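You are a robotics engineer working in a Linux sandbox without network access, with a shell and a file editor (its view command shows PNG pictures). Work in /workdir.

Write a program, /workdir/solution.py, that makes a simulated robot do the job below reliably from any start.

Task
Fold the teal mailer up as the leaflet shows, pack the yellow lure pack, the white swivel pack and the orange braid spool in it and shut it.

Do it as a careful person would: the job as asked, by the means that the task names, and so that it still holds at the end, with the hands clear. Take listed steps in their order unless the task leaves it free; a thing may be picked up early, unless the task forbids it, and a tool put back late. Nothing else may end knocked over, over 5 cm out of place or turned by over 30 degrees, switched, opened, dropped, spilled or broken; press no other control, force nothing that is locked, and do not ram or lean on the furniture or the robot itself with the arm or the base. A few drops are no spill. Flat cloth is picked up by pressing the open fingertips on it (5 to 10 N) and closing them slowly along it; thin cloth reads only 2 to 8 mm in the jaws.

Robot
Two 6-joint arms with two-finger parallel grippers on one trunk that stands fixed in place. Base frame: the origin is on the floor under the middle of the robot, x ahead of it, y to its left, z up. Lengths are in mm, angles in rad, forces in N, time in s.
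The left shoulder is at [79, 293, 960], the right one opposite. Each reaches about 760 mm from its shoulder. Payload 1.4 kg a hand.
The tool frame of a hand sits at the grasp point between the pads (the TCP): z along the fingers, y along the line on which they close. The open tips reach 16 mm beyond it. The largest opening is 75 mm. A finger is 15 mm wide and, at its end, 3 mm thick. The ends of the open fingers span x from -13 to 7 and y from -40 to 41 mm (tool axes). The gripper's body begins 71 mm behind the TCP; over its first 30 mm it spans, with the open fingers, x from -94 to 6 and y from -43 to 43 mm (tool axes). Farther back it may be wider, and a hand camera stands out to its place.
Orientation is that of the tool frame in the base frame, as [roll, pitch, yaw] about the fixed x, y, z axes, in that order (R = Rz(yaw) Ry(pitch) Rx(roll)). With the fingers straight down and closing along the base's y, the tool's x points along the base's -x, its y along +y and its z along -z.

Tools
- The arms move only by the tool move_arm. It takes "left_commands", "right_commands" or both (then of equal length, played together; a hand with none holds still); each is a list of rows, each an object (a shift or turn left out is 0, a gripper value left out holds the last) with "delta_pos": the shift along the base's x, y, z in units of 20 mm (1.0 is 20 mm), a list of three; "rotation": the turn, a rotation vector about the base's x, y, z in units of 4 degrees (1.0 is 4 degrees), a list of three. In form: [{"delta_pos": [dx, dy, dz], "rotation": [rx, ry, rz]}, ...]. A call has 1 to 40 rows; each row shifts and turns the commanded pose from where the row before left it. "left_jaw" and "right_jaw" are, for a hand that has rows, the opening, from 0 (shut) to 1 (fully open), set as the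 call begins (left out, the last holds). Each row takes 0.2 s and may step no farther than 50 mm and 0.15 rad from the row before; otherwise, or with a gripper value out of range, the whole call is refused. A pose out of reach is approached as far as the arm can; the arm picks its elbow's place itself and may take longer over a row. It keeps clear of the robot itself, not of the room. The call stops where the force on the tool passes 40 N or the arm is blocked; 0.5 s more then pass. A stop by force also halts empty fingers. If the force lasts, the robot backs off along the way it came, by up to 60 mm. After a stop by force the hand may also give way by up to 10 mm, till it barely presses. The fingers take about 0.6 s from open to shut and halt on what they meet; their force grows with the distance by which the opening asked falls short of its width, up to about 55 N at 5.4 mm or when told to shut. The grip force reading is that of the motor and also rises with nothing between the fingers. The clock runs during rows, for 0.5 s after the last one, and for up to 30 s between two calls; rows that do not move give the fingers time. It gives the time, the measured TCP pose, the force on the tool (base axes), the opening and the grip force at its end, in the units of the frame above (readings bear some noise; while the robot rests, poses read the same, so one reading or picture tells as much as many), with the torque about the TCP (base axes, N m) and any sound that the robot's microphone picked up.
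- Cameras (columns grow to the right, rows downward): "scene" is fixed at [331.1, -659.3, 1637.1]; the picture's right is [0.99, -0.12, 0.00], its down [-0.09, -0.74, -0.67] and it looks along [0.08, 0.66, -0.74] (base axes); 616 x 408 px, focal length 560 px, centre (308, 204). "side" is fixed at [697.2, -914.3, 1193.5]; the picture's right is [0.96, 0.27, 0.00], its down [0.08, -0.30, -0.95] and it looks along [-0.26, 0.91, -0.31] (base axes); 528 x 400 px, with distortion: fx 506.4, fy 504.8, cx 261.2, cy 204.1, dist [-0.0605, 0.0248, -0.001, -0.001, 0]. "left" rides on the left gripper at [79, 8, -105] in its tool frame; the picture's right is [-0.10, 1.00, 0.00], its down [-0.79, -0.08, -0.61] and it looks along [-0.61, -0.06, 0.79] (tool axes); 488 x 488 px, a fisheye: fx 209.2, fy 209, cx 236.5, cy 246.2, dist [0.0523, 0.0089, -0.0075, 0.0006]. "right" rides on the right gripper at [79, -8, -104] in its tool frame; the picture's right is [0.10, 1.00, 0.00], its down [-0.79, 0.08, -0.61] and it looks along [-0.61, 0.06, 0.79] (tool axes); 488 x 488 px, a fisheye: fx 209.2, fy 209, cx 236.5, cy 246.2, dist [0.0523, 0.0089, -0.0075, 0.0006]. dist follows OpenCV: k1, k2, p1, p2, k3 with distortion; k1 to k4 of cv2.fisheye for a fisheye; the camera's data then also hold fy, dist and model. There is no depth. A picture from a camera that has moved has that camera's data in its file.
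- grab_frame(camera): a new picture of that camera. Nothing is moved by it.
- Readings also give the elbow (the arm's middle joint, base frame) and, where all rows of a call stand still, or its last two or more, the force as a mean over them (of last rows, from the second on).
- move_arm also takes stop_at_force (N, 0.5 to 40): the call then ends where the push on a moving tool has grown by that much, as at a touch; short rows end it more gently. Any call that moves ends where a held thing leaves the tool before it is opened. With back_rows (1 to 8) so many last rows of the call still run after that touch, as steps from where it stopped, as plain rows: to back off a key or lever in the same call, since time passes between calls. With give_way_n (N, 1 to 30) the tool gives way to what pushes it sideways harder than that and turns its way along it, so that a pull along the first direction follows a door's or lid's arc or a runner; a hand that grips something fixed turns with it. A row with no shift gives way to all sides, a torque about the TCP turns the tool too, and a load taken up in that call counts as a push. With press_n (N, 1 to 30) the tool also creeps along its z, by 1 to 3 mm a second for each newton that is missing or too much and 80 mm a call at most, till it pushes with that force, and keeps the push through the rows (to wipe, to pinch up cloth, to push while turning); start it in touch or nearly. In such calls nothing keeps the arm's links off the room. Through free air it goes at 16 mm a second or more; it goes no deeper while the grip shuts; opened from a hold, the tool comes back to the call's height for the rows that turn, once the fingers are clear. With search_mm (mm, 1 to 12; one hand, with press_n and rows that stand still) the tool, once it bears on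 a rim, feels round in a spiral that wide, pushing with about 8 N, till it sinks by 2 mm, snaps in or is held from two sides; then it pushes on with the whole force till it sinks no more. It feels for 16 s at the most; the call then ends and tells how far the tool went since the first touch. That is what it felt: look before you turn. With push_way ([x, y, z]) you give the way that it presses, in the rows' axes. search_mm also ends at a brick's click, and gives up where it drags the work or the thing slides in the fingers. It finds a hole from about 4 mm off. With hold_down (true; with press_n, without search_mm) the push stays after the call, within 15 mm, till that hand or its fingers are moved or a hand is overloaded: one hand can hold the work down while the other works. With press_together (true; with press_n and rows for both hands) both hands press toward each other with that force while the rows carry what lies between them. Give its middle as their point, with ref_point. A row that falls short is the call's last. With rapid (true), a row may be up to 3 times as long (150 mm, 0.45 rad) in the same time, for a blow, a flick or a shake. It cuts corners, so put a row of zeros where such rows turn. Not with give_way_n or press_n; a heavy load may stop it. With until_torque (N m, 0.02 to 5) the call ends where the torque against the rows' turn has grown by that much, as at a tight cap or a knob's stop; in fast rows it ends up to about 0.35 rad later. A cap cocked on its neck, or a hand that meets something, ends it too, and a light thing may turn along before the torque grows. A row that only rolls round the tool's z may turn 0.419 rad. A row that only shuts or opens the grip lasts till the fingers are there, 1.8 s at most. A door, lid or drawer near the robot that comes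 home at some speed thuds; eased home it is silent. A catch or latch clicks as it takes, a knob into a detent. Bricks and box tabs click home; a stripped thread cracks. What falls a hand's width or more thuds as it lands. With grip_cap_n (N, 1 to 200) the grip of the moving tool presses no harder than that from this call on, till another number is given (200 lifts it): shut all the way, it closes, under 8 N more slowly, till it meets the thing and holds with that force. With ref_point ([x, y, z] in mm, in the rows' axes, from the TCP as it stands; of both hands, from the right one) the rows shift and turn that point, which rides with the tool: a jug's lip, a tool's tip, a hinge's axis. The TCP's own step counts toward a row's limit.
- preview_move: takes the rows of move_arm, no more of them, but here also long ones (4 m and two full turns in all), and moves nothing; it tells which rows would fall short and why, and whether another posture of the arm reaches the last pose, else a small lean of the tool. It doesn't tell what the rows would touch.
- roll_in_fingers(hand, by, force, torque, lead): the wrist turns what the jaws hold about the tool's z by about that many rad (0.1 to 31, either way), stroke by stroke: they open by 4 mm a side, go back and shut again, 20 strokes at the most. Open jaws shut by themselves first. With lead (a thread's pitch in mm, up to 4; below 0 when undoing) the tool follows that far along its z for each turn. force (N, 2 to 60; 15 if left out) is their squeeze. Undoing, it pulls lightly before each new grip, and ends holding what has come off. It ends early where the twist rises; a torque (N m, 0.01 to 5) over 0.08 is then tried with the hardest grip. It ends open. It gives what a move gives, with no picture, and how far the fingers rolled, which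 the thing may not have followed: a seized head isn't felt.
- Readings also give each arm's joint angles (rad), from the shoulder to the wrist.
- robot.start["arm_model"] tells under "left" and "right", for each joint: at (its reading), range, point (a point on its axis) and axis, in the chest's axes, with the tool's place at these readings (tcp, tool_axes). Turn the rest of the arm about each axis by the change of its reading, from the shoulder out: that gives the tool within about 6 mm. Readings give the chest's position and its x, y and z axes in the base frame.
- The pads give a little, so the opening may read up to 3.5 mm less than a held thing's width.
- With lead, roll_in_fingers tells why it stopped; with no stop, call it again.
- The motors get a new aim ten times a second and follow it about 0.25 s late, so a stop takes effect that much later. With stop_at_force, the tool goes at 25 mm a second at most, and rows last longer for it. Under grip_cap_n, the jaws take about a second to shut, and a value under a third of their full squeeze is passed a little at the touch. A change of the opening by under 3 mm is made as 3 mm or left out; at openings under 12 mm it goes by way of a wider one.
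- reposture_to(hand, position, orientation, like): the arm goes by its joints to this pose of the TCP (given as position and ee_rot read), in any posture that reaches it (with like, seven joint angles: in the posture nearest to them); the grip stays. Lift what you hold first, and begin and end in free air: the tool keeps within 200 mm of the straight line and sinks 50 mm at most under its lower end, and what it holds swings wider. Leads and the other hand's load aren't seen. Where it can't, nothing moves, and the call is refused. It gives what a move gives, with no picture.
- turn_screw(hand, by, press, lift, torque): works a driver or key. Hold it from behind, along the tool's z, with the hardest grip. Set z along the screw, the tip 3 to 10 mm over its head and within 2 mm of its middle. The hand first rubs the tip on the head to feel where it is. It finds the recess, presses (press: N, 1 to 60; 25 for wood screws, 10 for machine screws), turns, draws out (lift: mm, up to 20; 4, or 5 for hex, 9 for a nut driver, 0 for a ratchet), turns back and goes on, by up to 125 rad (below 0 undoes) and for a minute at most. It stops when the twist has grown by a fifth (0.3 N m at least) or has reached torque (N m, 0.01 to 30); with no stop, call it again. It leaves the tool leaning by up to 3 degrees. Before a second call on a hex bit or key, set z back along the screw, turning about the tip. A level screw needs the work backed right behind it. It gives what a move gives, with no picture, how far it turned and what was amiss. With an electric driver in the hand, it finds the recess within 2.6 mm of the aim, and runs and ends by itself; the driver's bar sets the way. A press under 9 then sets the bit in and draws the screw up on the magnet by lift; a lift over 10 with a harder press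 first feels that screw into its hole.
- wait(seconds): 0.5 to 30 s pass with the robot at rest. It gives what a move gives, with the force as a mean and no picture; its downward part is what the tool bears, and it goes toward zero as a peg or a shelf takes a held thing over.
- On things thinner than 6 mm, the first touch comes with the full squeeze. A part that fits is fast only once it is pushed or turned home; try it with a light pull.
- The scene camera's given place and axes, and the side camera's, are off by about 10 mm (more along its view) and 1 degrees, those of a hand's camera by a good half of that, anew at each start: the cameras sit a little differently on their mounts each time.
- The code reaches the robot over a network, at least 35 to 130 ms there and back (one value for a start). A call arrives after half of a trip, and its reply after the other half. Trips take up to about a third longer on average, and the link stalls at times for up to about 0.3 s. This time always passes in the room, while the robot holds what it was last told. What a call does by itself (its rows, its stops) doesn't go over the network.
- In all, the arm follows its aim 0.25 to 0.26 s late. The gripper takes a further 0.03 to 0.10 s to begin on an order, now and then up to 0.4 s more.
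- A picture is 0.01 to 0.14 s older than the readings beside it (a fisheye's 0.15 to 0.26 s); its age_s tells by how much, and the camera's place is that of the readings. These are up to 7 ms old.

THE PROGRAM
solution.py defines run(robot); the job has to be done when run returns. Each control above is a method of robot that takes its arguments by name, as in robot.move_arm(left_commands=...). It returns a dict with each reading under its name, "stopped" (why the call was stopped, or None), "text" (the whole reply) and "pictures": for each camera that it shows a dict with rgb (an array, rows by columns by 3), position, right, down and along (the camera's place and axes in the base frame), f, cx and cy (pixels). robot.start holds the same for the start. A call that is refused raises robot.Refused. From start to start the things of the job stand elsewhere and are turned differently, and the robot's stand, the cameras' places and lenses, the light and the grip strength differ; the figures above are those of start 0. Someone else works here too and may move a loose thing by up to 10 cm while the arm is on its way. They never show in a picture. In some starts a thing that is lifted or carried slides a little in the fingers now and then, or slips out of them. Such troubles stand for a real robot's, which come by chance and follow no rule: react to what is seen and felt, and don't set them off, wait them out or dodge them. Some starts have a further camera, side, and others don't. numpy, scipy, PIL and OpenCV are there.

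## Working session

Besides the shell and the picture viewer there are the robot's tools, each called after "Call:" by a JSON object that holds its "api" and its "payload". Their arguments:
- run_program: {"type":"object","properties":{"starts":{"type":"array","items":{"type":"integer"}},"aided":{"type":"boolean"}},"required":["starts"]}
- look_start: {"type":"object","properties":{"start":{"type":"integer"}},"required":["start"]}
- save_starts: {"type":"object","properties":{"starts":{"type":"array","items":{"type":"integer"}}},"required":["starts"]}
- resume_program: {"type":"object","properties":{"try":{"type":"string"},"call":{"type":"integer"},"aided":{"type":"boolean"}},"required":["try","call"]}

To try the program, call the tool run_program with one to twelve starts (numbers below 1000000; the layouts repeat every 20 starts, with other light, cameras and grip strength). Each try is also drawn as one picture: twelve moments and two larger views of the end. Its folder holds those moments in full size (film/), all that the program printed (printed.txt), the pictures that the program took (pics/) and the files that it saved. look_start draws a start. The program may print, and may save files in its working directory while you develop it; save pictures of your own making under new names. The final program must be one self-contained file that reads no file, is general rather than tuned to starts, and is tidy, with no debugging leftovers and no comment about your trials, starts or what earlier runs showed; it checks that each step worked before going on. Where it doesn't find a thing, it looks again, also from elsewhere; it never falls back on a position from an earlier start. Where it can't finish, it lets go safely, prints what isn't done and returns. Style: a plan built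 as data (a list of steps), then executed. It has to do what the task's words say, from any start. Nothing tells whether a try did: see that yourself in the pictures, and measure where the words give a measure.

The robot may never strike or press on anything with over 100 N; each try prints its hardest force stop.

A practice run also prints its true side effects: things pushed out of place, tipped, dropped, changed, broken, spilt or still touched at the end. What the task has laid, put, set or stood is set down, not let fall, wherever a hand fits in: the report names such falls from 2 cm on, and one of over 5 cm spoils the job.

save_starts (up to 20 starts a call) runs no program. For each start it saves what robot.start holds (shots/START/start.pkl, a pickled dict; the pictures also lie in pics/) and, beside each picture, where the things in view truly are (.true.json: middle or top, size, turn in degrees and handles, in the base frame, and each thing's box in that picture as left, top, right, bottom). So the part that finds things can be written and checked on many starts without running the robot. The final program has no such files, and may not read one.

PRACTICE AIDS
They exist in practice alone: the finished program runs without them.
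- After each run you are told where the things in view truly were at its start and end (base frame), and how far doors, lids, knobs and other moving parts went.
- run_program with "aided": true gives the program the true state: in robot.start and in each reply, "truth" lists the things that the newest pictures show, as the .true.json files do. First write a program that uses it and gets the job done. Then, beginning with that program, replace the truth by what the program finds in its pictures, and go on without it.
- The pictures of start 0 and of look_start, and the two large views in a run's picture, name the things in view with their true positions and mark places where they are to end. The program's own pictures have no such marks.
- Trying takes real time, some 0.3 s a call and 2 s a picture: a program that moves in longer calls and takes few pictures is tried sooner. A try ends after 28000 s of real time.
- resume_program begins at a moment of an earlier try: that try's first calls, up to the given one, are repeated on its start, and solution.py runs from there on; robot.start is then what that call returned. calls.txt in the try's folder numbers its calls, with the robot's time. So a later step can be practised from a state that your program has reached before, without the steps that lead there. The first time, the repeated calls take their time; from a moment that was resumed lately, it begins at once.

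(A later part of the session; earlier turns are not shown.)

```bash
cd /workdir/src; cat e_a_things.py e_job.py g_moves.py k_plan.py; cat ../dev/devlib.py
```

```text
from d_calib import *
# ---------------------------------------------------------------- the things to pack

LURE, SWIVELS, SPOOL = "yellow lure pack", "white swivel pack", "orange braid spool"
SIZES = {LURE: (105, 36, 20), SWIVELS: (56, 40, 18), SPOOL: (54, 54, 18)}
Thing = namedtuple("Thing", "pose size")
WORK_AREA = (200, -520), (630, 520)


def ramp(values, low, high):
    return np.clip((values - low) / (high - low), 0, 1)


def colour_of(name, view):
    """How much each pixel has the named thing's colour, and how bright it is."""
    red, green, blue = cv2.split(view.rgb.astype(np.float32))
    total, least, most = red + green + blue + 30, np.minimum(red, blue), np.maximum(red, green)
    if name == LURE:
        return ramp((np.minimum(red, green) - blue) / total, 0.12, 0.22) * (green > 0.62 * red) * (red > 0.9 * green), most
    if name == SWIVELS:
        return ramp(least / (most + 10), 0.6, 0.78) * ramp(most, 60, 100), most
    return ramp((red - green) / total, 0.125, 0.2), most


def without_print(image):
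    return cv2.morphologyEx(np.float32(image), cv2.MORPH_CLOSE, cv2.getStructuringElement(cv2.MORPH_ELLIPSE, (7, 7)))


def shape_of(size, top_only=False):
    length, width, height = np.divide(size, 2)
    outline = [(length, width), (-length, width), (-length, -width), (length, -width)]
    if length == width:
        outline = [1.005 * length * heading(a)[:2] for a in range(0, 360, 15)]
    heights = (height - 0.01 if top_only else -height, height)
    return Shape({"body": Slab(outline, heights=heights)}, cut_sides=False, spacing=4.0, bleed=0.0)


def corners_of(thing):
    return apply(thing.pose, shape_of(thing.size).points)


def sight_thing(view, name):
    """The named thing, lying flat or on its long side below the camera, by its bright top; or None."""
    colour, brightness = colour_of(name, view)
    length, width, height = SIZES[name]
    cell, level = 2.0, TABLE + 25

    def from_above(image):
        top, seen = view.from_above(np.float32(image), *WORK_AREA, level, cell)
        return top * seen

    count, labels, stats, middles = cv2.connectedComponentsWithStats(np.uint8(from_above(without_print(colour) * view.free) > 0.6))
    aside = np.linalg.norm(WORK_AREA[0] + middles * cell - view.pose[:2, 3], axis=1) / (view.pose[2, 3] - level)
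    areas = stats[:, cv2.CC_STAT_AREA] * cell**2 / (length * width)
    found = []
    for label in [i for i in range(1, count) if 0.3 < areas[i] < 3.5 and aside[i] < 1.7]:
        bright = np.percentile(from_above(brightness)[labels == label], 85)
        image = without_print(colour * ramp(brightness / bright, 0.4, 0.9))
        top = np.uint8((labels == label) & (from_above(image) > 0.6))
        middle, sides, yaw = cv2.minAreaRect(cv2.findNonZero(top if top.any() else np.uint8(labels == label)))
        yaw += 90 * (sides[0] < sides[1])
        for size in [(length, width, height)] + [(length, height, width)] * (length != width):
            place = pose(turn(Z, yaw), [*(WORK_AREA[0] + np.multiply(middle, cell)), level - size[2] / 2])
            spread = 12, 12, 12, 0.02, 0.02, 0.25 if length != width else 0.001
            shape = shape_of(size, top_only=True)
            fit = shape.fit(view, image, place, {}, spread, {}, (12, 6, 3, 2))
            score = fit.count / len(shape.points) + 0.1 * (size[2] == height)
            if fit.share > 0.7 and score > 0.6 and -12 < fit.pose[2, 3] - size[2] / 2 - TABLE < 32:
                found.append((score, Thing(fit.pose, size)))
    return max(found, key=lambda f: f[0])[1] if found else None


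def sight_held(view, name, thing):
    """Where a thing is between the fingers, in which it may have slid or tipped; its x lies along the pads."""
    image = without_print(colour_of(name, view)[0])
    fit = shape_of(thing.size).fit(view, image, thing.pose, {}, (8, 1, 4, 0.02, 0.12, 0.02), {}, (16, 8, 4, 2))
    return fit.pose if fit.share > 0.55 else thing.pose
from e_a_things import *
# ---------------------------------------------------------------- keeping track of the mailer

MAILER_SPREAD = np.array([6, 6, 3.5, 0.014, 0.014, 0.035])
CREASE_RANGES = {"front": (-8, 112), "back": (-8, 112), "lid": (-32, 100), "tuck": (-8, 125), "ear": (-60, 125),
                 "outer": (-8, 100), "inner": (-4, 98), "wing": (-32, 125)}
# Camera places (seen from the spot looked at: azimuth, elevation, distance) that clear a standing lid.
HIGH_LOOKOUTS = (180, 62, 340), (150, 55, 340), (215, 55, 340)
TABLE_SPOTS = (420, -180), (330, -40), (500, -60), (420, -340), (300, 150), (400, 260)


def flattened(place):
    return station(*place[:2, 3], yaw_of(place))


def apart(a, b):
    """About how far the mailer's corners lie apart in two poses."""
    return np.linalg.norm(gap(a, b) * [1, 1, 1, 120, 120, 120])


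def lookout(spot, azimuth, elevation, distance):
    """The hand's pose that has its camera look at a spot."""
    toward = turn(Z, azimuth) @ turn(-Y, elevation) @ X
    axes = aim(-toward, -Z)
    return pose(axes, spot + distance * toward - axes @ [79, 0, -120])


def creases_of(name):
    """A rim and its inner wall are taken to bend alike."""
    return [name.replace("inner", "rim"), name] if "inner" in name else [name]


def unmoved_by(names):
    return ~MAILER.moves[:, [MAILER.names.index(creases_of(n)[0]) for n in names]].any(1)


def sight_mailer(view, place, angles, unknown, fixed):
    """Fit the mailer near a place, trying all angles for the unknown creases; also gives
    the least margin by which such an angle beat its rivals."""
    def fitted(place, angles, among, reaches):
        slack = {n: 4.0 if abs(a) > 3 or n in unknown else 1.0 for n, a in angles.items()
                 if among[MAILER.names.index(n)] and n not in fixed}
        return MAILER.fit(view, view.teal, place, angles, MAILER_SPREAD, slack, reaches, among)

    fit = fitted(place, angles, unmoved_by(unknown), (12, 6, 3, 2))
    if not unknown:
        return fit, np.inf
    angles, margins = fit.angles, {}
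    for name in (sorted(unknown, key=MAILER.names.index) * 2)[:2 * len(unknown) - 1]:
        choices = np.arange(*CREASE_RANGES[name.split()[-1]], 3.0 / len(creases_of(name)))
        support = MAILER.scan(view, view.teal, fit.pose, angles, creases_of(name), choices)
        best = choices[support.argmax()]
        margins[name] = support.max() - support[np.abs(choices - best) > 15].max()
        angles.update(dict.fromkeys(creases_of(name), best))
    return fitted(flattened(fit.pose), angles, unmoved_by([]), (6, 3, 2)), min(margins.values())


class Job:
    """What is known of the mailer and the things, and the ways to bring that up to date."""

    def __init__(self, rig):
        self.rig = rig
        self.box = None
        self.angles = dict.fromkeys(MAILER.names[1:], 0.0)
        self.unknown = set()        # creases that were worked on and not yet seen
        self.fixed = set()          # creases that cannot turn any more
        self.locked = set()         # sides whose tabs have clicked home
        self.things = {}
        self.held = None            # what the right hand carries, in the frame of its fingers' end
        self.origin = None          # the hand's pose where that was picked up
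        self.set_down = set()       # things that were set down in the mailer
        self.holder = None          # the hand that pinches the front wall
        self.setbacks = 0           # how often the present step has been tried before
        self.unsettled = False      # a step was broken off

    def expect(self, angles):
        """Note what creases were worked toward; the next pictures will tell."""
        self.angles.update(angles)
        self.unknown |= {n for n in angles if "rim" not in n}
        self.fixed -= set(angles)
        self.place(self.box)

    def fix(self, angles):
        self.angles.update(angles)
        self.unknown -= set(angles)
        self.fixed |= set(angles)

    def blocks(self, but=None):
        return MAILER.blocks(self.box, self.angles) + [
            (frame, -np.divide(size, 2), np.divide(size, 2)) for name, (frame, size) in self.things.items() if name != but]

    def inside(self, thing):
        u, v, _ = apply(inverse(self.box), thing.pose[:3, 3])
        return abs(u) < FRONT and abs(v) < SIDE

    def place(self, box):
        """The mailer, with all that is in it, is now here."""
        self.things = {name: Thing(box @ inverse(self.box) @ thing.pose, thing.size) if self.inside(thing) else thing
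                       for name, thing in self.things.items()}
        self.box = box
        self.rig.blocks = self.blocks()

    def panel(self, name, **angles):
        """A panel's frame, with some creases at other angles than they have now."""
        return self.box @ MAILER.frames({**self.angles, **angles})[name]

    def see(self, view):
        """Look for the mailer in a picture, first nearby and then all over; whether it is there."""
        prior, among = flattened(self.box), unmoved_by(self.unknown)
        for far, cell, turns, count in ((16, 4, range(-6, 7, 3), 1), (130, 10, range(-35, 36, 7), 4)):
            places = MAILER.search(view, view.teal, prior, self.angles, far, cell, turns, among)[:count]
            fit, margin = max((sight_mailer(view, p, self.angles, self.unknown, self.fixed) for p in places),
                              key=lambda f: f[0].count * f[0].share)
            if fit.share > 0.6 and fit.count > 50:
                self.angles = fit.angles
                self.place(fit.pose)
                if margin > 2.5:
                    self.unknown = set()
                return True
        return False

    def glance(self, hand):
        """Correct the mailer's place by a picture from where the working hand is."""
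        before, view = self.box, self.rig.look(hand)
        if not self.see(view):
            raise Trouble("the mailer does not look as it should")
        if apart(before, self.box) > 25:
            raise Trouble("the mailer has moved")
        return view

    def look_from(self, hand, target):
        q = self.rig.arms[hand].reach(target)
        if q is None or self.rig.clearance(hand, [q], self.rig.arms[hand].width)[0] < 15:
            return None
        self.rig.travel(hand, q)
        return self.rig.look(hand)

    def observe(self, hand, spot=None, azimuth=None, elevation=40, distance=250):
        """Look at a spot of the mailer, by default the hand's side, till nothing is in doubt."""
        spot = (0, SIGN[hand] * 55, 45) if spot is None else spot
        azimuth = SIGN[hand] * 129 if azimuth is None else azimuth
        targets = [flattened(self.box) @ lookout(spot, azimuth + swing, elevation + rise, distance)
                   for swing, rise in ((0, 0), (25, 10), (-30, 0))]
        targets += [lookout(self.box[:3, 3], *way) for way in HIGH_LOOKOUTS]
        seen = 0
        for target in targets:
            view = self.look_from(hand, target)
            seen += view is not None and self.see(view)
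            if seen and (not self.unknown or seen == 3):
                break
        if not seen:
            raise Trouble("the mailer was not found")
        self.unknown = set()

    def find_flat(self):
        """Find the flat blank, wherever it lies."""
        for overview in OVERVIEWS:
            self.rig.travel("left", overview, OPENING)
            view = self.rig.look("left")
            rough, share = find_blank(view)
            if share > 0.4:
                self.box = rough
                if self.see(view):
                    return
        raise Trouble("the flat mailer was not found")

    def look_for(self, view, names):
        """Note where these things are in a picture; returns those that it does not show."""
        found = {name: sight_thing(view, name) for name in names}
        self.things.update({name: thing for name, thing in found.items() if thing is not None})
        self.place(self.box)
        return [name for name in names if found[name] is None]

    def find(self, *names):
        """Look for things where they were, then in the mailer and all over the table."""
        into_mailer = [flattened(self.box) @ lookout((0, 0, 10), *way) for way in ((-125, 70, 270), (-165, 74, 300))]
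        over_table = [lookout((x, y, TABLE), -170, 72, 290) for x, y in TABLE_SPOTS]
        known = [self.things[name] for name in names if name in self.things]
        targets = over_table[:1] + into_mailer + over_table[1:]
        if known and self.inside(known[0]):
            targets = into_mailer + over_table
        elif known:
            targets.insert(0, lookout(known[0].pose[:3, 3], -170, 72, 240))
        for target in targets:
            view = self.look_from("right", target)
            if view is not None:
                if any(target is t for t in into_mailer):
                    self.see(view)
                names = self.look_for(view, names)
            if not names:
                return
        raise Trouble(f"the {names[0]} was not found")
from e_job import *
# ---------------------------------------------------------------- moves


def finger(place, azimuth, elevation, camera):
    """Fingers' end at a place, the hand lying toward the azimuth at that elevation."""
    e = np.radians(elevation)
    return pose(aim(-np.cos(e) * heading(azimuth) - np.sin(e) * Z, camera), place)


def above(target, height):
    return pose(place=height * Z) @ target


def behind(target, distance):
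    return target @ pose(place=-distance * Z)


def crease_frame(outward, distance, along=0.0):
    """Frame on a crease of the flat blank: x toward the flap, y along the crease."""
    return pose(turn(Z, outward)) @ pose(place=(distance, along, 0))


def on_flap(angle, radius, off):
    """A point off the outer face of a flap that stands at this angle, in its crease's frame."""
    return turn(-Y, angle) @ [radius, 0, -off]


def arc(*marks, step=12):
    """Marks that begin with an angle, with more filled in between them."""
    path = [marks[0]]
    for a, b in zip(marks, marks[1:]):
        path += list(np.linspace(a, b, int(abs(b[0] - a[0]) / step) + 2)[1:])
    return path


def press(rig, hand, target, force):
    """Set the fingers down at the target and bear on it."""
    rig.slide(hand, above(target, 5), step=15)
    rig.slide(hand, target)
    rig.push[hand] = -force * Z
    rig.hold(hand, rows=2)


def let_up(rig, hand, height):
    rig.push[hand] = np.zeros(3)
    rig.slide(hand, above(rig.aim(hand), height), step=12)


def scoop(rig, hand, start, end):
    """Slide the shut fingers just over the table, under a flap's raised edge."""
    rig.slide(hand, above(start, 6), step=15)
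    rig.slide(hand, start)
    rig.settle(hand)
    rig.slide(hand, end, step=5)


def sweep(rig, hand, crease, path, camera, azimuth=0, force=0.0, most=0.0):
    """Push a flap round its crease along (angle, radius, hand's elevation) marks, with
    just the force that it takes; returns that force."""
    for angle, radius, elevation in path:
        way = crease[:3, :3] @ turn(-Y, angle) @ Z
        rig.push[hand] = way * force
        rig.slide(hand, crease @ finger(on_flap(angle, radius, 3.5), azimuth, elevation, camera), step=6)
        short = rig.insist(hand, way, most, within=2.0, tries=3)
        force = max(rig.push[hand] @ way + 0.2 * min(short, 0), 0)
    return force
from j_shut import *
# ---------------------------------------------------------------- the plan

Step = namedtuple("Step", "text action done")
TRIES = 5


def bent(crease, least, most=180):
    return lambda job: least <= job.angles[crease] <= most


def make_plan():
    plan = [
        Step("find the mailer and learn the arms", get_bearings, lambda job: len(job.things) == len(SIZES)),
        Step("lay the blank out", lay_out_blank, laid_out),
        Step("bend the front wall's edge up", start_front_wall, bent("front", 7)),
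        Step("bend the tuck's edge up", start_tuck, bent("tuck", 8)),
        Step("raise the back wall", raise_back_wall, bent("back", 80)),
        Step("raise the front wall", raise_front_wall, bent("front", 74)),
    ]
    plan += [Step(f"fold the {hand} {wall} ear in", partial(fold_ear, hand=hand, wall=wall), bent(f"{hand} {wall} ear", 70))
             for hand in HANDS for wall in ("front", "back")]
    plan += [Step(f"roll the {hand} side over its ears", partial(roll_side, hand=hand),
                  lambda job, hand=hand: hand in job.locked) for hand in ("right", "left")]
    plan += [Step(f"pack the {name}", partial(pack, name=name), partial(packed, name=name)) for name in SIZES]
    plan += [Step("fold the tuck", fold_tuck, bent("tuck", 50))]
    plan += [Step(f"fold the {hand} wing in", partial(fold_wing, hand=hand), bent(f"{hand} wing", 87))
             for hand in ("right", "left")]
    plan += [Step("lower the lid", lower_lid, bent("lid", 22)), Step("tuck the lid in", tuck_in, bent("lid", 86))]
    return plan


def get_bearings(job):
    job.box = calibrate(job.rig)
    job.find(*SIZES)
    job.rig.travel("right", PARK["right"])


def withdraw(job):
    """Take both hands off the work and out of the way."""
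    rig = job.rig
    for hand in sorted(HANDS, key=lambda h: h == job.holder):
        arm = rig.arms[hand]
        rig.push[hand] = np.zeros(3)
        rig.hold(hand)
        if hand == "right" and job.held is not None:
            put_back(job)
        if hand == job.holder:
            let_go(job)
            continue
        if arm.width < 14:
            rig.hold(hand, rows=2, jaws={hand: 14}, grip_cap_n=200)
        rig.travel(hand, PARK[hand])


def carry_out(job, step):
    """Try a step till it is seen to be done; whether it is."""
    for job.setbacks in range(TRIES):
        try:
            if job.unsettled:
                withdraw(job)
                if job.box is not None:
                    job.observe("left")
                job.unsettled = False
            if not step.done(job):
                step.action(job)
            if step.done(job):
                return True
            print(f"Not yet done: {step.text}.")
        except (Trouble, job.rig.robot.Refused) as trouble:
            print(f"Trouble trying to {step.text}: {trouble}.")
            job.unsettled = True
    return False
import sys, pickle, os, glob, traceback, time
sys.path.insert(0,'/workdir/src')
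from k_plan import *
np.set_printoptions(precision=1,suppress=True,linewidth=200)
def i3(v): return ','.join(str(int(round(x))) for x in v)
import builtins; builtins.i3=i3
class Spy:
    "counts calls, keeps the last truth"
    def __init__(s,robot,n=0): s._r=robot; s.n=n; s.start=robot.start; s.Refused=robot.Refused; s.truth={}; s.fresh=[]; s._t(robot.start)
    def _t(s,r):
        s.fresh=[t['name'].replace('teal mailer ','') for t in r.get('truth',[])]
        for t in r.get('truth',[]): s.truth[t['name'].replace('teal mailer ','')]=t
    def __getattr__(s,k):
        if k.startswith('_'): raise AttributeError(k)
        def f(**kw):
            s.n+=1; r=getattr(s._r,k)(**kw); s._t(r); s.last=r
            if r.get('heard'): print('SOUND',s.n,r.get('heard'))
            if r.get('stopped'): print('STOP',s.n,where(),r['stopped'][:90])
            return r
        return f
def where(n=2): return ' '.join([f"{f.name}:{f.lineno}" for f in traceback.extract_stack() if '/src/' in f.filename and f.filename[-12:-3].split('/')[-1][0] in 'ghij'][-n:])
LONG={'front':'front wall','back':'back wall','lid':'lid','tuck':'tuck flap'}
for _s in HANDS:
    for _a,_b in (('front ear','front ear'),('back ear','back ear'),('outer','outer wall'),('rim','wall top'),('inner','inner wall'),('wing','lid wing')): LONG[f'{_s} {_a}']=f'{_s} {_b}'
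def short(k): return ''.join(w[0] for w in k.split())
def true_box(rig):
    m=rig.robot.truth['teal mailer']; return pose(turn(Z,m['yaw']+90),[*m['centre'][:2],741.5])
def true_angles(rig): return {k:rig.robot.truth[v]['now'] for k,v in LONG.items() if v in rig.robot.truth}
def true_item(rig,name):
    m=rig.robot.truth[name]; return pose(turn(Z,m['yaw']),m['centre'])
def angles(rig):
    m=rig.robot.truth['teal mailer']; d=rig.robot.__dict__.setdefault('shown',{}); out=[]
    for k,v in true_angles(rig).items():
        if abs(v-d.get(k,0))>1.5: d[k]=v; out.append(f'{short(k)}={v:.0f}')
    return f"box {m['centre'][0]:.0f},{m['centre'][1]:.0f} {m['yaw']+90:.0f} "+(f"z{m['centre'][2]-741:.0f} t{m['tilt']} " if m.get('tilt') else '')+' '.join(out)
def _log(rig,*a,hands=('left',)):
    if 'teal mailer' not in rig.robot.truth:
        print('.',rig.robot.n,*a,*[f"{h[0]} m {i3(rig.miss(h))} w{rig.arms[h].width:.0f}" for h in hands],file=LOG()); return
    B=true_box(rig); out=[]
    for h in hands:
        A=rig.arms[h]; out.append(f"{h[0]} {i3(apply(inverse(B),A.tip()[:3,3]))} m {i3(B[:3,:3].T@rig.miss(h))} w{A.width:.0f} f {i3(B[:3,:3].T@A.force)}")
    print('.',rig.robot.n,*a,*out,angles(rig),file=LOG())
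Rig.log=_log
_L={}
def LOG():
    if os.getcwd() not in _L: _L[os.getcwd()]=open('log.txt','a',1)
    return _L[os.getcwd()]
def keep(view,name):
    pickle.dump({k:v for k,v in view.__dict__.items() if k not in('tealness','teal_level','teal')},open(name+'.view','wb'))
def loadview(path):
    d=pickle.load(open(path,'rb')); v=View.__new__(View); v.__dict__.update(d)
    red,green,blue=cv2.split(v.rgb.astype(np.float32)); v.tealness=(green+blue-2*red)/(red+green+blue+30); v.teal_level=green+blue-red
    v.teal=np.clip((v.tealness-.08)/.27,0,1)
    if 'free' not in d:
        v.free=v.inside(np.dstack(np.indices(v.rgb.shape[:2])[::-1])); arms=pickle.load(open(os.path.dirname(path)+'/arms.pkl','rb'))
        for h,(q,w) in v.truth['arms'].items(): v.hide(*arms[h].balls(q,w))
    return v
_look=Rig.look
def _looked(rig,hand):
    v=_look(rig,hand); v.name=hand; job=getattr(rig,'job',None)
    if job is not None and job.box is not None:
        v.truth=dict(prior=(job.box,dict(job.angles)),unknown=set(job.unknown),fixed=set(job.fixed),things=dict(job.things),tag=where(1),where=[where()],held=getattr(job,'held',None))
        if 'teal mailer' in rig.robot.truth: v.truth.update(box=true_box(rig),angles=true_angles(rig),fresh=list(rig.robot.fresh),all=dict(rig.robot.truth))
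        keep(v,f'v{rig.robot.n:04d}')
    return v
Rig.look=_looked
_play=Rig.play
def _logged(rig,paths,jaws=None,**o):
    if 'teal mailer' in getattr(rig.robot,'truth',{}):
        rec=dict(n=rig.robot.n,where=where(),paths={h:[rig.arms[h].wanted]+list(p) for h,p in paths.items()},q={h:a.q for h,a in rig.arms.items()},
             w={h:(jaws or {}).get(h,a.width) for h,a in rig.arms.items()},B=true_box(rig),A=true_angles(rig))
        pickle.dump(rec,open('paths.pkl','ab'))
    return _play(rig,paths,jaws,**o)
Rig.play=_logged
class SpyJob(Job):
    def see(s,view):
        rig=s.rig; unk=set(s.unknown); ok=Job.see(s,view); t=f"see {view.name[0]} {where(1)} {'' if ok else 'LOST'} {'UNSURE' if s.unknown else ''}"
        if 'teal mailer' in rig.robot.truth:
            e=inverse(true_box(rig))@s.box; a=true_angles(rig)
            t+=f" e {i3(e[:3,3])} {i3(np.degrees(rotvec(e[:3,:3])))} "+' '.join(f"{short(k)}~{s.angles[k]:.0f}/{a[k]:.0f}" for k in a if k in unk or abs(s.angles[k]-a[k])>7)
        else: t+=f" at {i3(s.box[:3,3])} {yaw_of(s.box):.0f} "+' '.join(f"{short(k)}~{s.angles[k]:.0f}" for k in unk)
        rig.log(t,hands=[])
        if not ok: print(rig.robot.n,t)
        return ok
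    def look_for(s,view,names):
        miss=Job.look_for(s,view,names); rig=s.rig
        for n in names:
            t='look_for '+n[:3]+' '+where(1)
            if n in miss: t+=' MISSED'; print(rig.robot.n,t)
            elif n in rig.robot.truth:
                m=rig.robot.truth[n]; th=s.things[n]; B=true_box(rig)
                t+=f" e {i3(th.pose[:3,3]-m['centre'])} {wrap(2*(yaw_of(th.pose)-m['yaw']))/2:.0f} inbox {i3(apply(inverse(s.box),th.pose[:3,3]))} true {i3(apply(inverse(B),m['centre']))} tilt {m['tilt']} {th.size}"
            else: t+=f" {i3(s.things[n].pose[:3,3])} inbox {i3(apply(inverse(s.box),s.things[n].pose[:3,3]))}"
            rig.log(t,hands=[])
        return miss
def savejob(job,i):
    rig=job.rig; rob=rig.robot; rig.robot=None; pickle.dump((job,rob.n,rob.truth,i),open(f'ck_{rob.n}.pkl','wb')); rig.robot=rob
    if not os.path.exists('arms.pkl'): pickle.dump(rig.arms,open('arms.pkl','wb'))
def loadjob(robot,run,n):
    job,n,truth,i=pickle.load(open(glob.glob(f'/workdir/runs/{run:03d}_*/ck_{n}.pkl')[0],'rb'))
    job.rig.robot=Spy(robot,n); job.rig.robot.truth={**truth,**job.rig.robot.truth}
    for k,v in Job(job.rig).__dict__.items(): job.__dict__.setdefault(k,v)
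    return job,i
def execute(robot,resume=None,until=None,tries=None):
    import k_plan
    if tries: k_plan.TRIES=tries
    if resume: job,first=loadjob(robot,*resume)
    else: job,first=SpyJob(Rig(Spy(robot))),0; job.rig.job=job
    t0=time.time(); line=[]
    for i,step in enumerate(make_plan()):
        if i<first: continue
        print('==',step.text,file=LOG()); ok=carry_out(job,step); rig=job.rig
        a=true_angles(rig) if 'teal mailer' in rig.robot.truth else job.angles; d=job.__dict__.setdefault('told',{})
        ch=[k for k in a if abs(a[k]-d.get(k,0))>4]; d.update({k:a[k] for k in ch})
        print(f"{i}:{rig.robot.n}",'' if ok else 'FAILED '+step.text,' '.join(f'{short(k)}{a[k]:.0f}' for k in ch),end=' | ')
        if not ok: break
        savejob(job,i+1)
        if until and until in step.text: break
    print(f'{time.time()-t0:.0f} s'); return job
panel_poses=MAILER.frames; ITEMS=SIZES
```

```bash
cd /workdir/src; cat h_steps.py
```

```text
from g_moves import *
# ---------------------------------------------------------------- steps: the flat blank

TURNING = station(345, 185)
RAISING = station(378, 162, 105)
STATIONS = {"left": station(420, 130), "right": station(420, 238)}      # by the hand that works
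PACKING = station(405, 95)


def upright(rig, place):
    """The left hand pointing down at a place, leaning as far as its reach needs."""
    away = np.r_[place[:2] - rig.arms["left"].points[0, :2], 0]
    lean = np.radians(np.clip((np.linalg.norm(away) - 400) * 0.2, 0, 35))
    away = unit(away)
    return pose(aim(away * np.sin(lean) - Z * np.cos(lean), -away), place + 5.5 * np.sin(lean) * Z)


def drag_blank(job, shift):
    rig, start = job.rig, job.box[:3, 3] + CARD / 2 * Z
    rig.travel("left", upright(rig, start + 40 * Z), 0)
    press(rig, "left", upright(rig, start), 6)
    rig.push["left"] = 3 * unit(shift) - 6 * Z
    rig.slide("left", upright(rig, start + shift), step=5)
    rig.push["left"] = -6 * Z
    rig.hold("left")
    let_up(rig, "left", 40)


def spin_blank(job, by):
    """Turn the blank by pushing on the end of a lid wing."""
    rig, side = job.rig, np.sign(by)

    def at(angle, v, height=0):
        turned = job.box @ about((-70, 0, 0), turn(Z, angle))
        return upright(rig, apply(turned, (175, -side * v, height - CARD / 2)))

    rig.travel("left", at(0, 145, 40), 0)
    press(rig, "left", at(0, 145), 3)
    for angle in np.linspace(0, by, int(abs(by) / 15) + 2):
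        rig.push["left"] = 1.5 * side * turn(Z, angle) @ job.box[:3, 1] - 3 * Z
        rig.slide("left", at(angle, 134), step=5)
    rig.push["left"] = np.zeros(3)
    rig.slide("left", at(by, 140, 40))


def lay_out_blank(job):
    """Bring the blank to where one hand can get behind the lid and the other before it."""
    job.rig.travel("right", PARK["right"])
    for _ in range(12):
        job.find_flat()
        left = wrap(yaw_of(RAISING) - yaw_of(job.box))
        shift = ((TURNING if left > 75 else RAISING)[:3, 3] - job.box[:3, 3]) * (1, 1, 0)
        if np.linalg.norm(shift) > (14 if abs(left) < 6 else 25):
            drag_blank(job, shift + 8 * unit(shift))
        elif abs(left) >= 6:
            spin_blank(job, min(left, 55))
        else:
            return


def laid_out(job):
    return apart(job.box, RAISING) < 35


def start_flap(job, name, crease, length, force, grip, camera, most):
    """Give a flat flap its first bend: one finger stands behind the crease, the other
    squeezes the flap's edge and tips it up."""
    rig, arm = job.rig, job.rig.arms["left"]

    def straddle(tilt, width):
        lean = turn(-Y, tilt)
        foot = np.array([length + 4 - OPENING, 0, CARD / 2])
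        return job.box @ crease @ pose(lean @ aim(-Z, camera), foot + lean @ [width / 2, 0, 0])

    if not laid_out(job):
        lay_out_blank(job)
    rig.travel("left", above(straddle(-2.3, OPENING), 50), OPENING)
    job.glance("left")
    rig.slide("left", above(straddle(-2.3, OPENING), 8))
    rig.settle("left")
    press(rig, "left", straddle(-2.3, OPENING), force)
    job.expect({name: 15})
    rig.hold("left", rows=14, jaws={"left": 0}, grip_cap_n=grip)
    for tilt in (0, 3, 6, *np.linspace(10, most, 4)):
        rig.slide("left", straddle(tilt, arm.width))
        rig.log(tilt)
        if arm.width < length - 10:
            break
    else:
        rig.wait(10)
    rig.hold("left", rows=2, jaws={"left": OPENING}, grip_cap_n=200)
    let_up(rig, "left", 70)
    job.glance("left")


def start_front_wall(job):
    start_flap(job, "front", crease_frame(180, FRONT, -25), WALL, 24, 10, -Y, 25)


def start_tuck(job):
    start_flap(job, "tuck", crease_frame(0, LID_END), 51.5, 22, 9, Y, 21)


# ---------------------------------------------------------------- steps: walls and ears

def raise_back_wall(job):
    """Lift the lid from its end until the back wall stands, then fold that far past upright."""
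    rig, flat = job.rig, job.angles["back"] < 35
    if flat and (job.angles["tuck"] < 8 or not laid_out(job)):
        start_tuck(job)
    rig.travel("left", job.box @ finger((290, 0, 50), 0, 35, Y), 0)
    rig.travel("right", job.box @ finger((-25, 0, 65), 170, 38, Y), 0)
    job.glance("right")
    press(rig, "right", job.box @ finger((-25, 0, 3.5), 170, 38, Y), 18)
    job.glance("left")
    crease = job.box @ crease_frame(0, FRONT)
    if flat:
        scoop(rig, "left", *(job.box @ finger((u, 0, 2.5), 0, 35, Y) for u in (280, 245)))
        job.expect({"back": 66})
        lift = ((3, 170, 35), (5, 148, 35), (20, 144, 33), (42, 140, 28), (50, 105, 28))
        sweep(rig, "left", crease, [*lift, *arc((60, 72, 28), (90, 70, 35), (125, 70, 45))], Y, 0, 1, 6)
        rig.wait(4)
        sweep(rig, "left", crease, ((90, 70, 35), (50, 65, 28), (45, 48, 28)), Y)
        job.glance("left")
        if job.angles["back"] < 40:
            raise Trouble("the lid did not come up")
    else:
        sweep(rig, "left", crease, ((15, 130, 28), (25, 48, 28)), Y)
    crease = job.box @ crease_frame(0, FRONT)
    job.expect({"back": 92, "lid": -8, "left back ear": -38, "right back ear": -38})
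    force = sweep(rig, "left", crease, arc((75, 48, 30), (140, 48, 55)), Y, 0, 1, 10)
    force = sweep(rig, "left", crease, arc((144, 48, 57), (158, 48, 58), step=4), Y, 0, force, 20)
    rig.wait(20)
    rig.log('held', force)
    sweep(rig, "left", crease, ((120, 48, 45), (90, 48, 35), (60, 60, 30)), Y)
    let_up(rig, "right", 70)
    rig.slide("left", job.box @ finger((130, 30, 160), 0, 45, Y), step=25)
    job.observe("right", (20, 0, 40), 185, 35, 270)


def raise_front_wall(job):
    rig = job.rig
    rig.travel("right", job.box @ finger((-135, 25, 60), 175, 38, Y), 0)
    rig.travel("left", job.box @ finger((-25, 25, 150), 90, 85, Y), 0)
    rig.slide("left", job.box @ finger((-20, 25, 50), 90, 85, Y), step=20)
    job.glance("left")
    rig.slide("left", job.box @ finger((20, 25, 10), 180, 86, Y))
    press(rig, "left", job.box @ finger((20, 25, 1.5), 180, 86, Y), 22)
    job.glance("right")
    crease = job.box @ crease_frame(180, FRONT, -25)
    job.expect({"front": 83})
    scoop(rig, "right", *(crease @ finger((r, 0, 2.5), -5, 38, -Y) for r in (72, 48)))
    sweep(rig, "right", crease, arc((15, 48, 36), (45, 48, 33), (90, 48, 35), (143, 44, 42)), -Y, -5, 2, 10)
    rig.insist("right", crease[:3, :3] @ turn(-Y, 143) @ Z, 12)
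    rig.wait(15)
    sweep(rig, "right", crease, ((120, 44, 38), (90, 44, 35), (60, 60, 35)), -Y, -5)
    let_up(rig, "right", 40)
    let_up(rig, "left", 30)
    rig.slide("left", *(job.box @ finger(p, 180, 86, Y) for p in ((-5, 25, 75), (-25, 25, 120))), step=12)
    job.observe("right", (-20, 0, 30), 195, 35, 270)
    rig.travel("right", PARK["right"])


def take_hold(job, hand, along=55, lean=28):
    """Pinch the front wall from above, the hand leaning to its own side."""
    rig, side, tilt = job.rig, SIGN[hand], np.radians(lean)
    axes = aim(np.cos(tilt) * X - side * np.sin(tilt) * Y, side * Y)
    grip = MAILER.frames({"front": 89})["front"] @ pose(axes, (-FRONT - 33, side * along, 0))

    def at(height):
        return job.box @ pose(place=(-40 * np.cos(np.radians(job.angles["front"])), 0, height)) @ grip

    rig.travel(hand, at(70), 36)
    job.glance(hand)
    rig.slide(hand, at(32))
    rig.settle(hand, 1.5)
    rig.slide(hand, at(0))
    rig.hold(hand, rows=3, jaws={hand: 0})
    job.holder, job.angles["front"] = hand, 89
    job.place(rig.aim(hand) @ inverse(grip))
    if not holds(job):
        raise Trouble("the front wall is not between the fingers")


def holds(job):
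    arm = job.rig.arms[job.holder]
    u, v, z = apply(inverse(job.box), arm.tip()[:3, 3])
    job.rig.log('holds', round(u), round(v), round(z), arm.width, hands=[])
    return arm.width < 6 and abs(u + FRONT) < 12 and abs(v) < 80 and 15 < z < 50


def carry(job, goal):
    """Slide the pinched mailer over the table."""
    rig, hand = job.rig, job.holder
    grip = inverse(flattened(job.box)) @ rig.aim(hand)
    rig.push[hand] = -1.5 * Z
    rig.slide(hand, *(between(flattened(job.box), goal, k) @ grip for k in np.linspace(0, 1, 7)[1:]), step=10)
    job.place(goal)


def let_go(job):
    rig, hand = job.rig, job.holder
    if hand is not None:
        job.holder = None
        rig.push[hand] = np.zeros(3)
        rig.hold(hand)
        rig.hold(hand, rows=2, jaws={hand: 25})
        let_up(rig, hand, 70)
        rig.travel(hand, PARK[hand])


def move_mailer(job, goal):
    """Slide the mailer to a station with a hand that can reach it; the hand keeps its hold."""
    rig = job.rig
    if job.holder is None:
        across = yaw_of(job.box) > 45
        hand = "right" if yaw_of(job.box) < -45 else "left"
        rig.travel(OTHER[hand], PARK[OTHER[hand]])
        take_hold(job, hand, *((30, 0) if across else ()))
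    rig.travel(OTHER[job.holder], PARK[OTHER[job.holder]])
    carry(job, goal)


def hold_for(job, hand, goal):
    """Have the other hand hold the mailer down at a station, and look at it."""
    rig, holder = job.rig, OTHER[hand]
    if job.holder == holder and apart(job.box, goal) < 25 and holds(job):
        return
    if job.holder == hand or abs(yaw_of(job.box)) > 45:
        move_mailer(job, goal)
    if job.holder != holder or not holds(job):
        let_go(job)
        rig.travel(hand, PARK[hand])
        take_hold(job, holder)
    if apart(job.box, goal) > 20:
        move_mailer(job, goal)
    rig.push[holder] = -12 * Z
    rig.hold(holder, rows=2)
    job.observe(hand)
    if apart(job.box, goal) > 40 or not holds(job):
        raise Trouble("the mailer slipped in the fingers")


def fold_ear(job, hand, wall):
    """Push an ear round its upright crease, well past square."""
    hold_for(job, hand, STATIONS[hand])
    rig, side, ear = job.rig, SIGN[hand], f"{hand} {wall} ear"
    frame = job.panel(wall)
    height = (FRONT + 20) * (1 if wall == "back" else -1)
    axes = (job.box @ finger((0, 0, 0), side * 113, 33, heading(side * 203)))[:3, :3]
    outside = pose(place=job.box[:3, :3] @ (0, side * 75, 25))
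    start, goal = min(job.angles[ear], 45) - 20, 130 + 4 * job.setbacks

    def touch(angle, radius=38):
        out, _, up = on_flap(angle, radius, 5)
        return pose(axes, apply(frame, (height, side * (EAR + out), up)))

    rig.travel(hand, outside @ touch(start, 50), 0)
    job.glance(hand)
    frame = job.panel(wall)
    job.expect({ear: 80})
    rig.slide(hand, touch(start, 62), touch(start), step=12)
    for angle in (*np.arange(start + 20, goal - 12, 25), goal):
        way = frame[:3, :3] @ turn(side * X, angle) @ Z
        rig.push[hand] = 1.5 * way
        rig.slide(hand, touch(angle - 15), touch(angle), step=6)
    rig.insist(hand, way, 4)
    rig.wait(10)
    rig.log('held', hands=[hand])
    rig.push[hand] = np.zeros(3)
    rig.slide(hand, touch(110), touch(80), touch(55), outside @ touch(20))
    job.observe(hand)


# ---------------------------------------------------------------- steps: the double side walls

def nudge_back_wall(job, hand):
    """Push the back wall upright from behind, so that its ear fits under the rim."""
    rig, side = job.rig, SIGN[hand]

    def touch(angle, along):
        place = apply(crease_frame(0, FRONT), on_flap(angle, 36, 7) + (0, side * along, 0))
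        return job.box @ finger(place, side * 90, 26, -X)

    rig.travel(hand, above(touch(58, 150), 20), 0)
    job.glance(hand)
    rig.slide(hand, touch(58, 100), touch(58, 80), step=12)
    rig.slide(hand, touch(74, 80), step=4)
    rig.push[hand] = -1.5 * Z - job.box[:3, 0]
    rig.slide(hand, touch(91, 80), step=4)
    rig.insist(hand, -job.box[:3, 0], 6)
    rig.log('nudge', hands=[hand])
    rig.push[hand] = np.zeros(3)
    rig.slide(hand, touch(68, 80), above(touch(68, 150), 20))
    job.expect({"back": 88})


def roll_side(job, hand):
    """Raise a side, roll it over the ears and squeeze it home between the fingers."""
    rig, side, holder = job.rig, SIGN[hand], OTHER[hand]
    outer, rim, inner = (f"{hand} {name}" for name in ("outer", "rim", "inner"))
    hold_for(job, hand, STATIONS[hand])
    if job.angles["back"] < 86 and not job.locked:
        nudge_back_wall(job, hand)

    def crease():
        return job.box @ crease_frame(side * 90, SIDE)

    def at(x, z, lean, slant, width, swing=0):
        """The hand with its inner fingertip x outside the side's crease and z over it."""
        axes = turn(Z, side * swing) @ turn(Y, lean)
        return crease() @ pose(axes @ turn(-side * X, slant) @ aim(-Z, side * Y), [x, 0, z] + axes[:, 0] * width / 2)

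    def move(angle, radius, centre, force, *hand_pose):
        x, _, z = on_flap(angle, radius, 0) + centre
        rig.push[hand] = crease()[:3, :3] @ turn(-Y, angle) @ Z * force
        rig.slide(hand, at(x, z, *hand_pose), step=6, jaw=hand_pose[2])

    rig.travel(hand, at(150, 45, 52, 0, 0, 15), 0)
    job.glance(hand)
    grip = rig.aim(holder)
    rig.push[holder] = np.zeros(3)
    rig.slide(holder, above(about(grip[:3, 3], turn(side * job.box[:3, 0], 3.5)) @ grip, 9))
    scoop(rig, hand, at(135, 4, 52, 0, 0, 15), at(106, 4, 52, 0, 0, 15))
    rig.slide(holder, grip)
    rig.push[holder] = -12 * Z
    rig.hold(holder, rows=2)
    rig.log('under', hands=[hand])
    job.expect({outer: 90, rim: 12, inner: 11})
    job.unknown.remove(inner)
    for angle, slant, width, swing in ((15, 0, 0, 15), (35, 5, 0, 10), (55, 12, 0, 5), (70, 18, 30, 0),
                                       (85, 22, 58, 0), (100, 27, 58, 0)):
        move(angle, 101, (0, 0, 0), 1.2, 53, slant, width, swing)
    job.fix({f"{hand} front ear": 90, f"{hand} back ear": 90})
    job.glance(hand)
    job.expect({outer: 90, rim: 90, inner: 90})
    for angle, lean in ((127, 50), (147, 42), (162, 35), (177, 26)):
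        move(angle, 44, (-3, 0, WALL), 1.8, lean, 35, 58)
    rig.log('over', hands=[hand])
    rig.push[hand] = -2.5 * Z
    rig.slide(hand, *(at(-48, z, lean, 35, 54) for z, lean in ((48, 17), (36, 9), (26, 3), (18, 0))), step=5, jaw=54)
    rig.insist(hand, -Z, 8, within=1.5)
    rig.log('down', hands=[hand])
    rig.push[hand], rig.heard = -0.5 * Z, ""
    for width in (42, 30, 20, 14):
        rig.hold(hand, rows=2, jaws={hand: width})
        rig.slide(hand, at(2 - width, 18, 0, 35, width), step=4)
    rig.log(width, hands=[hand])
    rig.hold(hand, rows=4, jaws={hand: 9})
    rig.log('shut', rig.robot.last[hand + '_grasp_force'], hands=[hand])
    rig.push[hand] = -6 * Z
    rig.slide(hand, at(2 - 9, 8, 0, 35, 9), step=2)
    rig.log('drag', rig.robot.last[hand + '_grasp_force'], hands=[hand])
    rig.push[hand] = np.zeros(3)
    rig.hold(hand, rows=2)
    rig.hold(hand, rows=2, jaws={hand: 30})
    rig.log('open', hands=[hand])
    let_up(rig, hand, 72)
    rig.hold(hand, rows=3, jaws={hand: 0})
    top = pose(turn(-Y, 35) @ aim(-Z, -X), (0, side * (SIDE - 3), WALL + 5))
    rig.slide(hand, above(job.box @ top, 20))
    job.glance(hand)
    rig.slide(hand, above(job.box @ top, 6))
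    rig.settle(hand)
    press(rig, hand, job.box @ top, 5)
    if rig.miss(hand)[2] > -7:
        rig.push[hand] = -18 * Z
        rig.hold(hand, rows=3)
    rig.log('rim', hands=[hand])
    let_up(rig, hand, 25)
    rig.slide(hand, pose(place=job.box[:3, :3] @ (-20, side * 70, 30)) @ rig.aim(hand), step=20)
    job.observe(hand)
    if "click" in rig.heard and job.angles[outer] > 80 and job.angles[rim] + job.angles[inner] > 160:
        job.locked.add(hand)
        job.fix({outer: 90, rim: 91, inner: 88, "front": 89, "back": 88})
```

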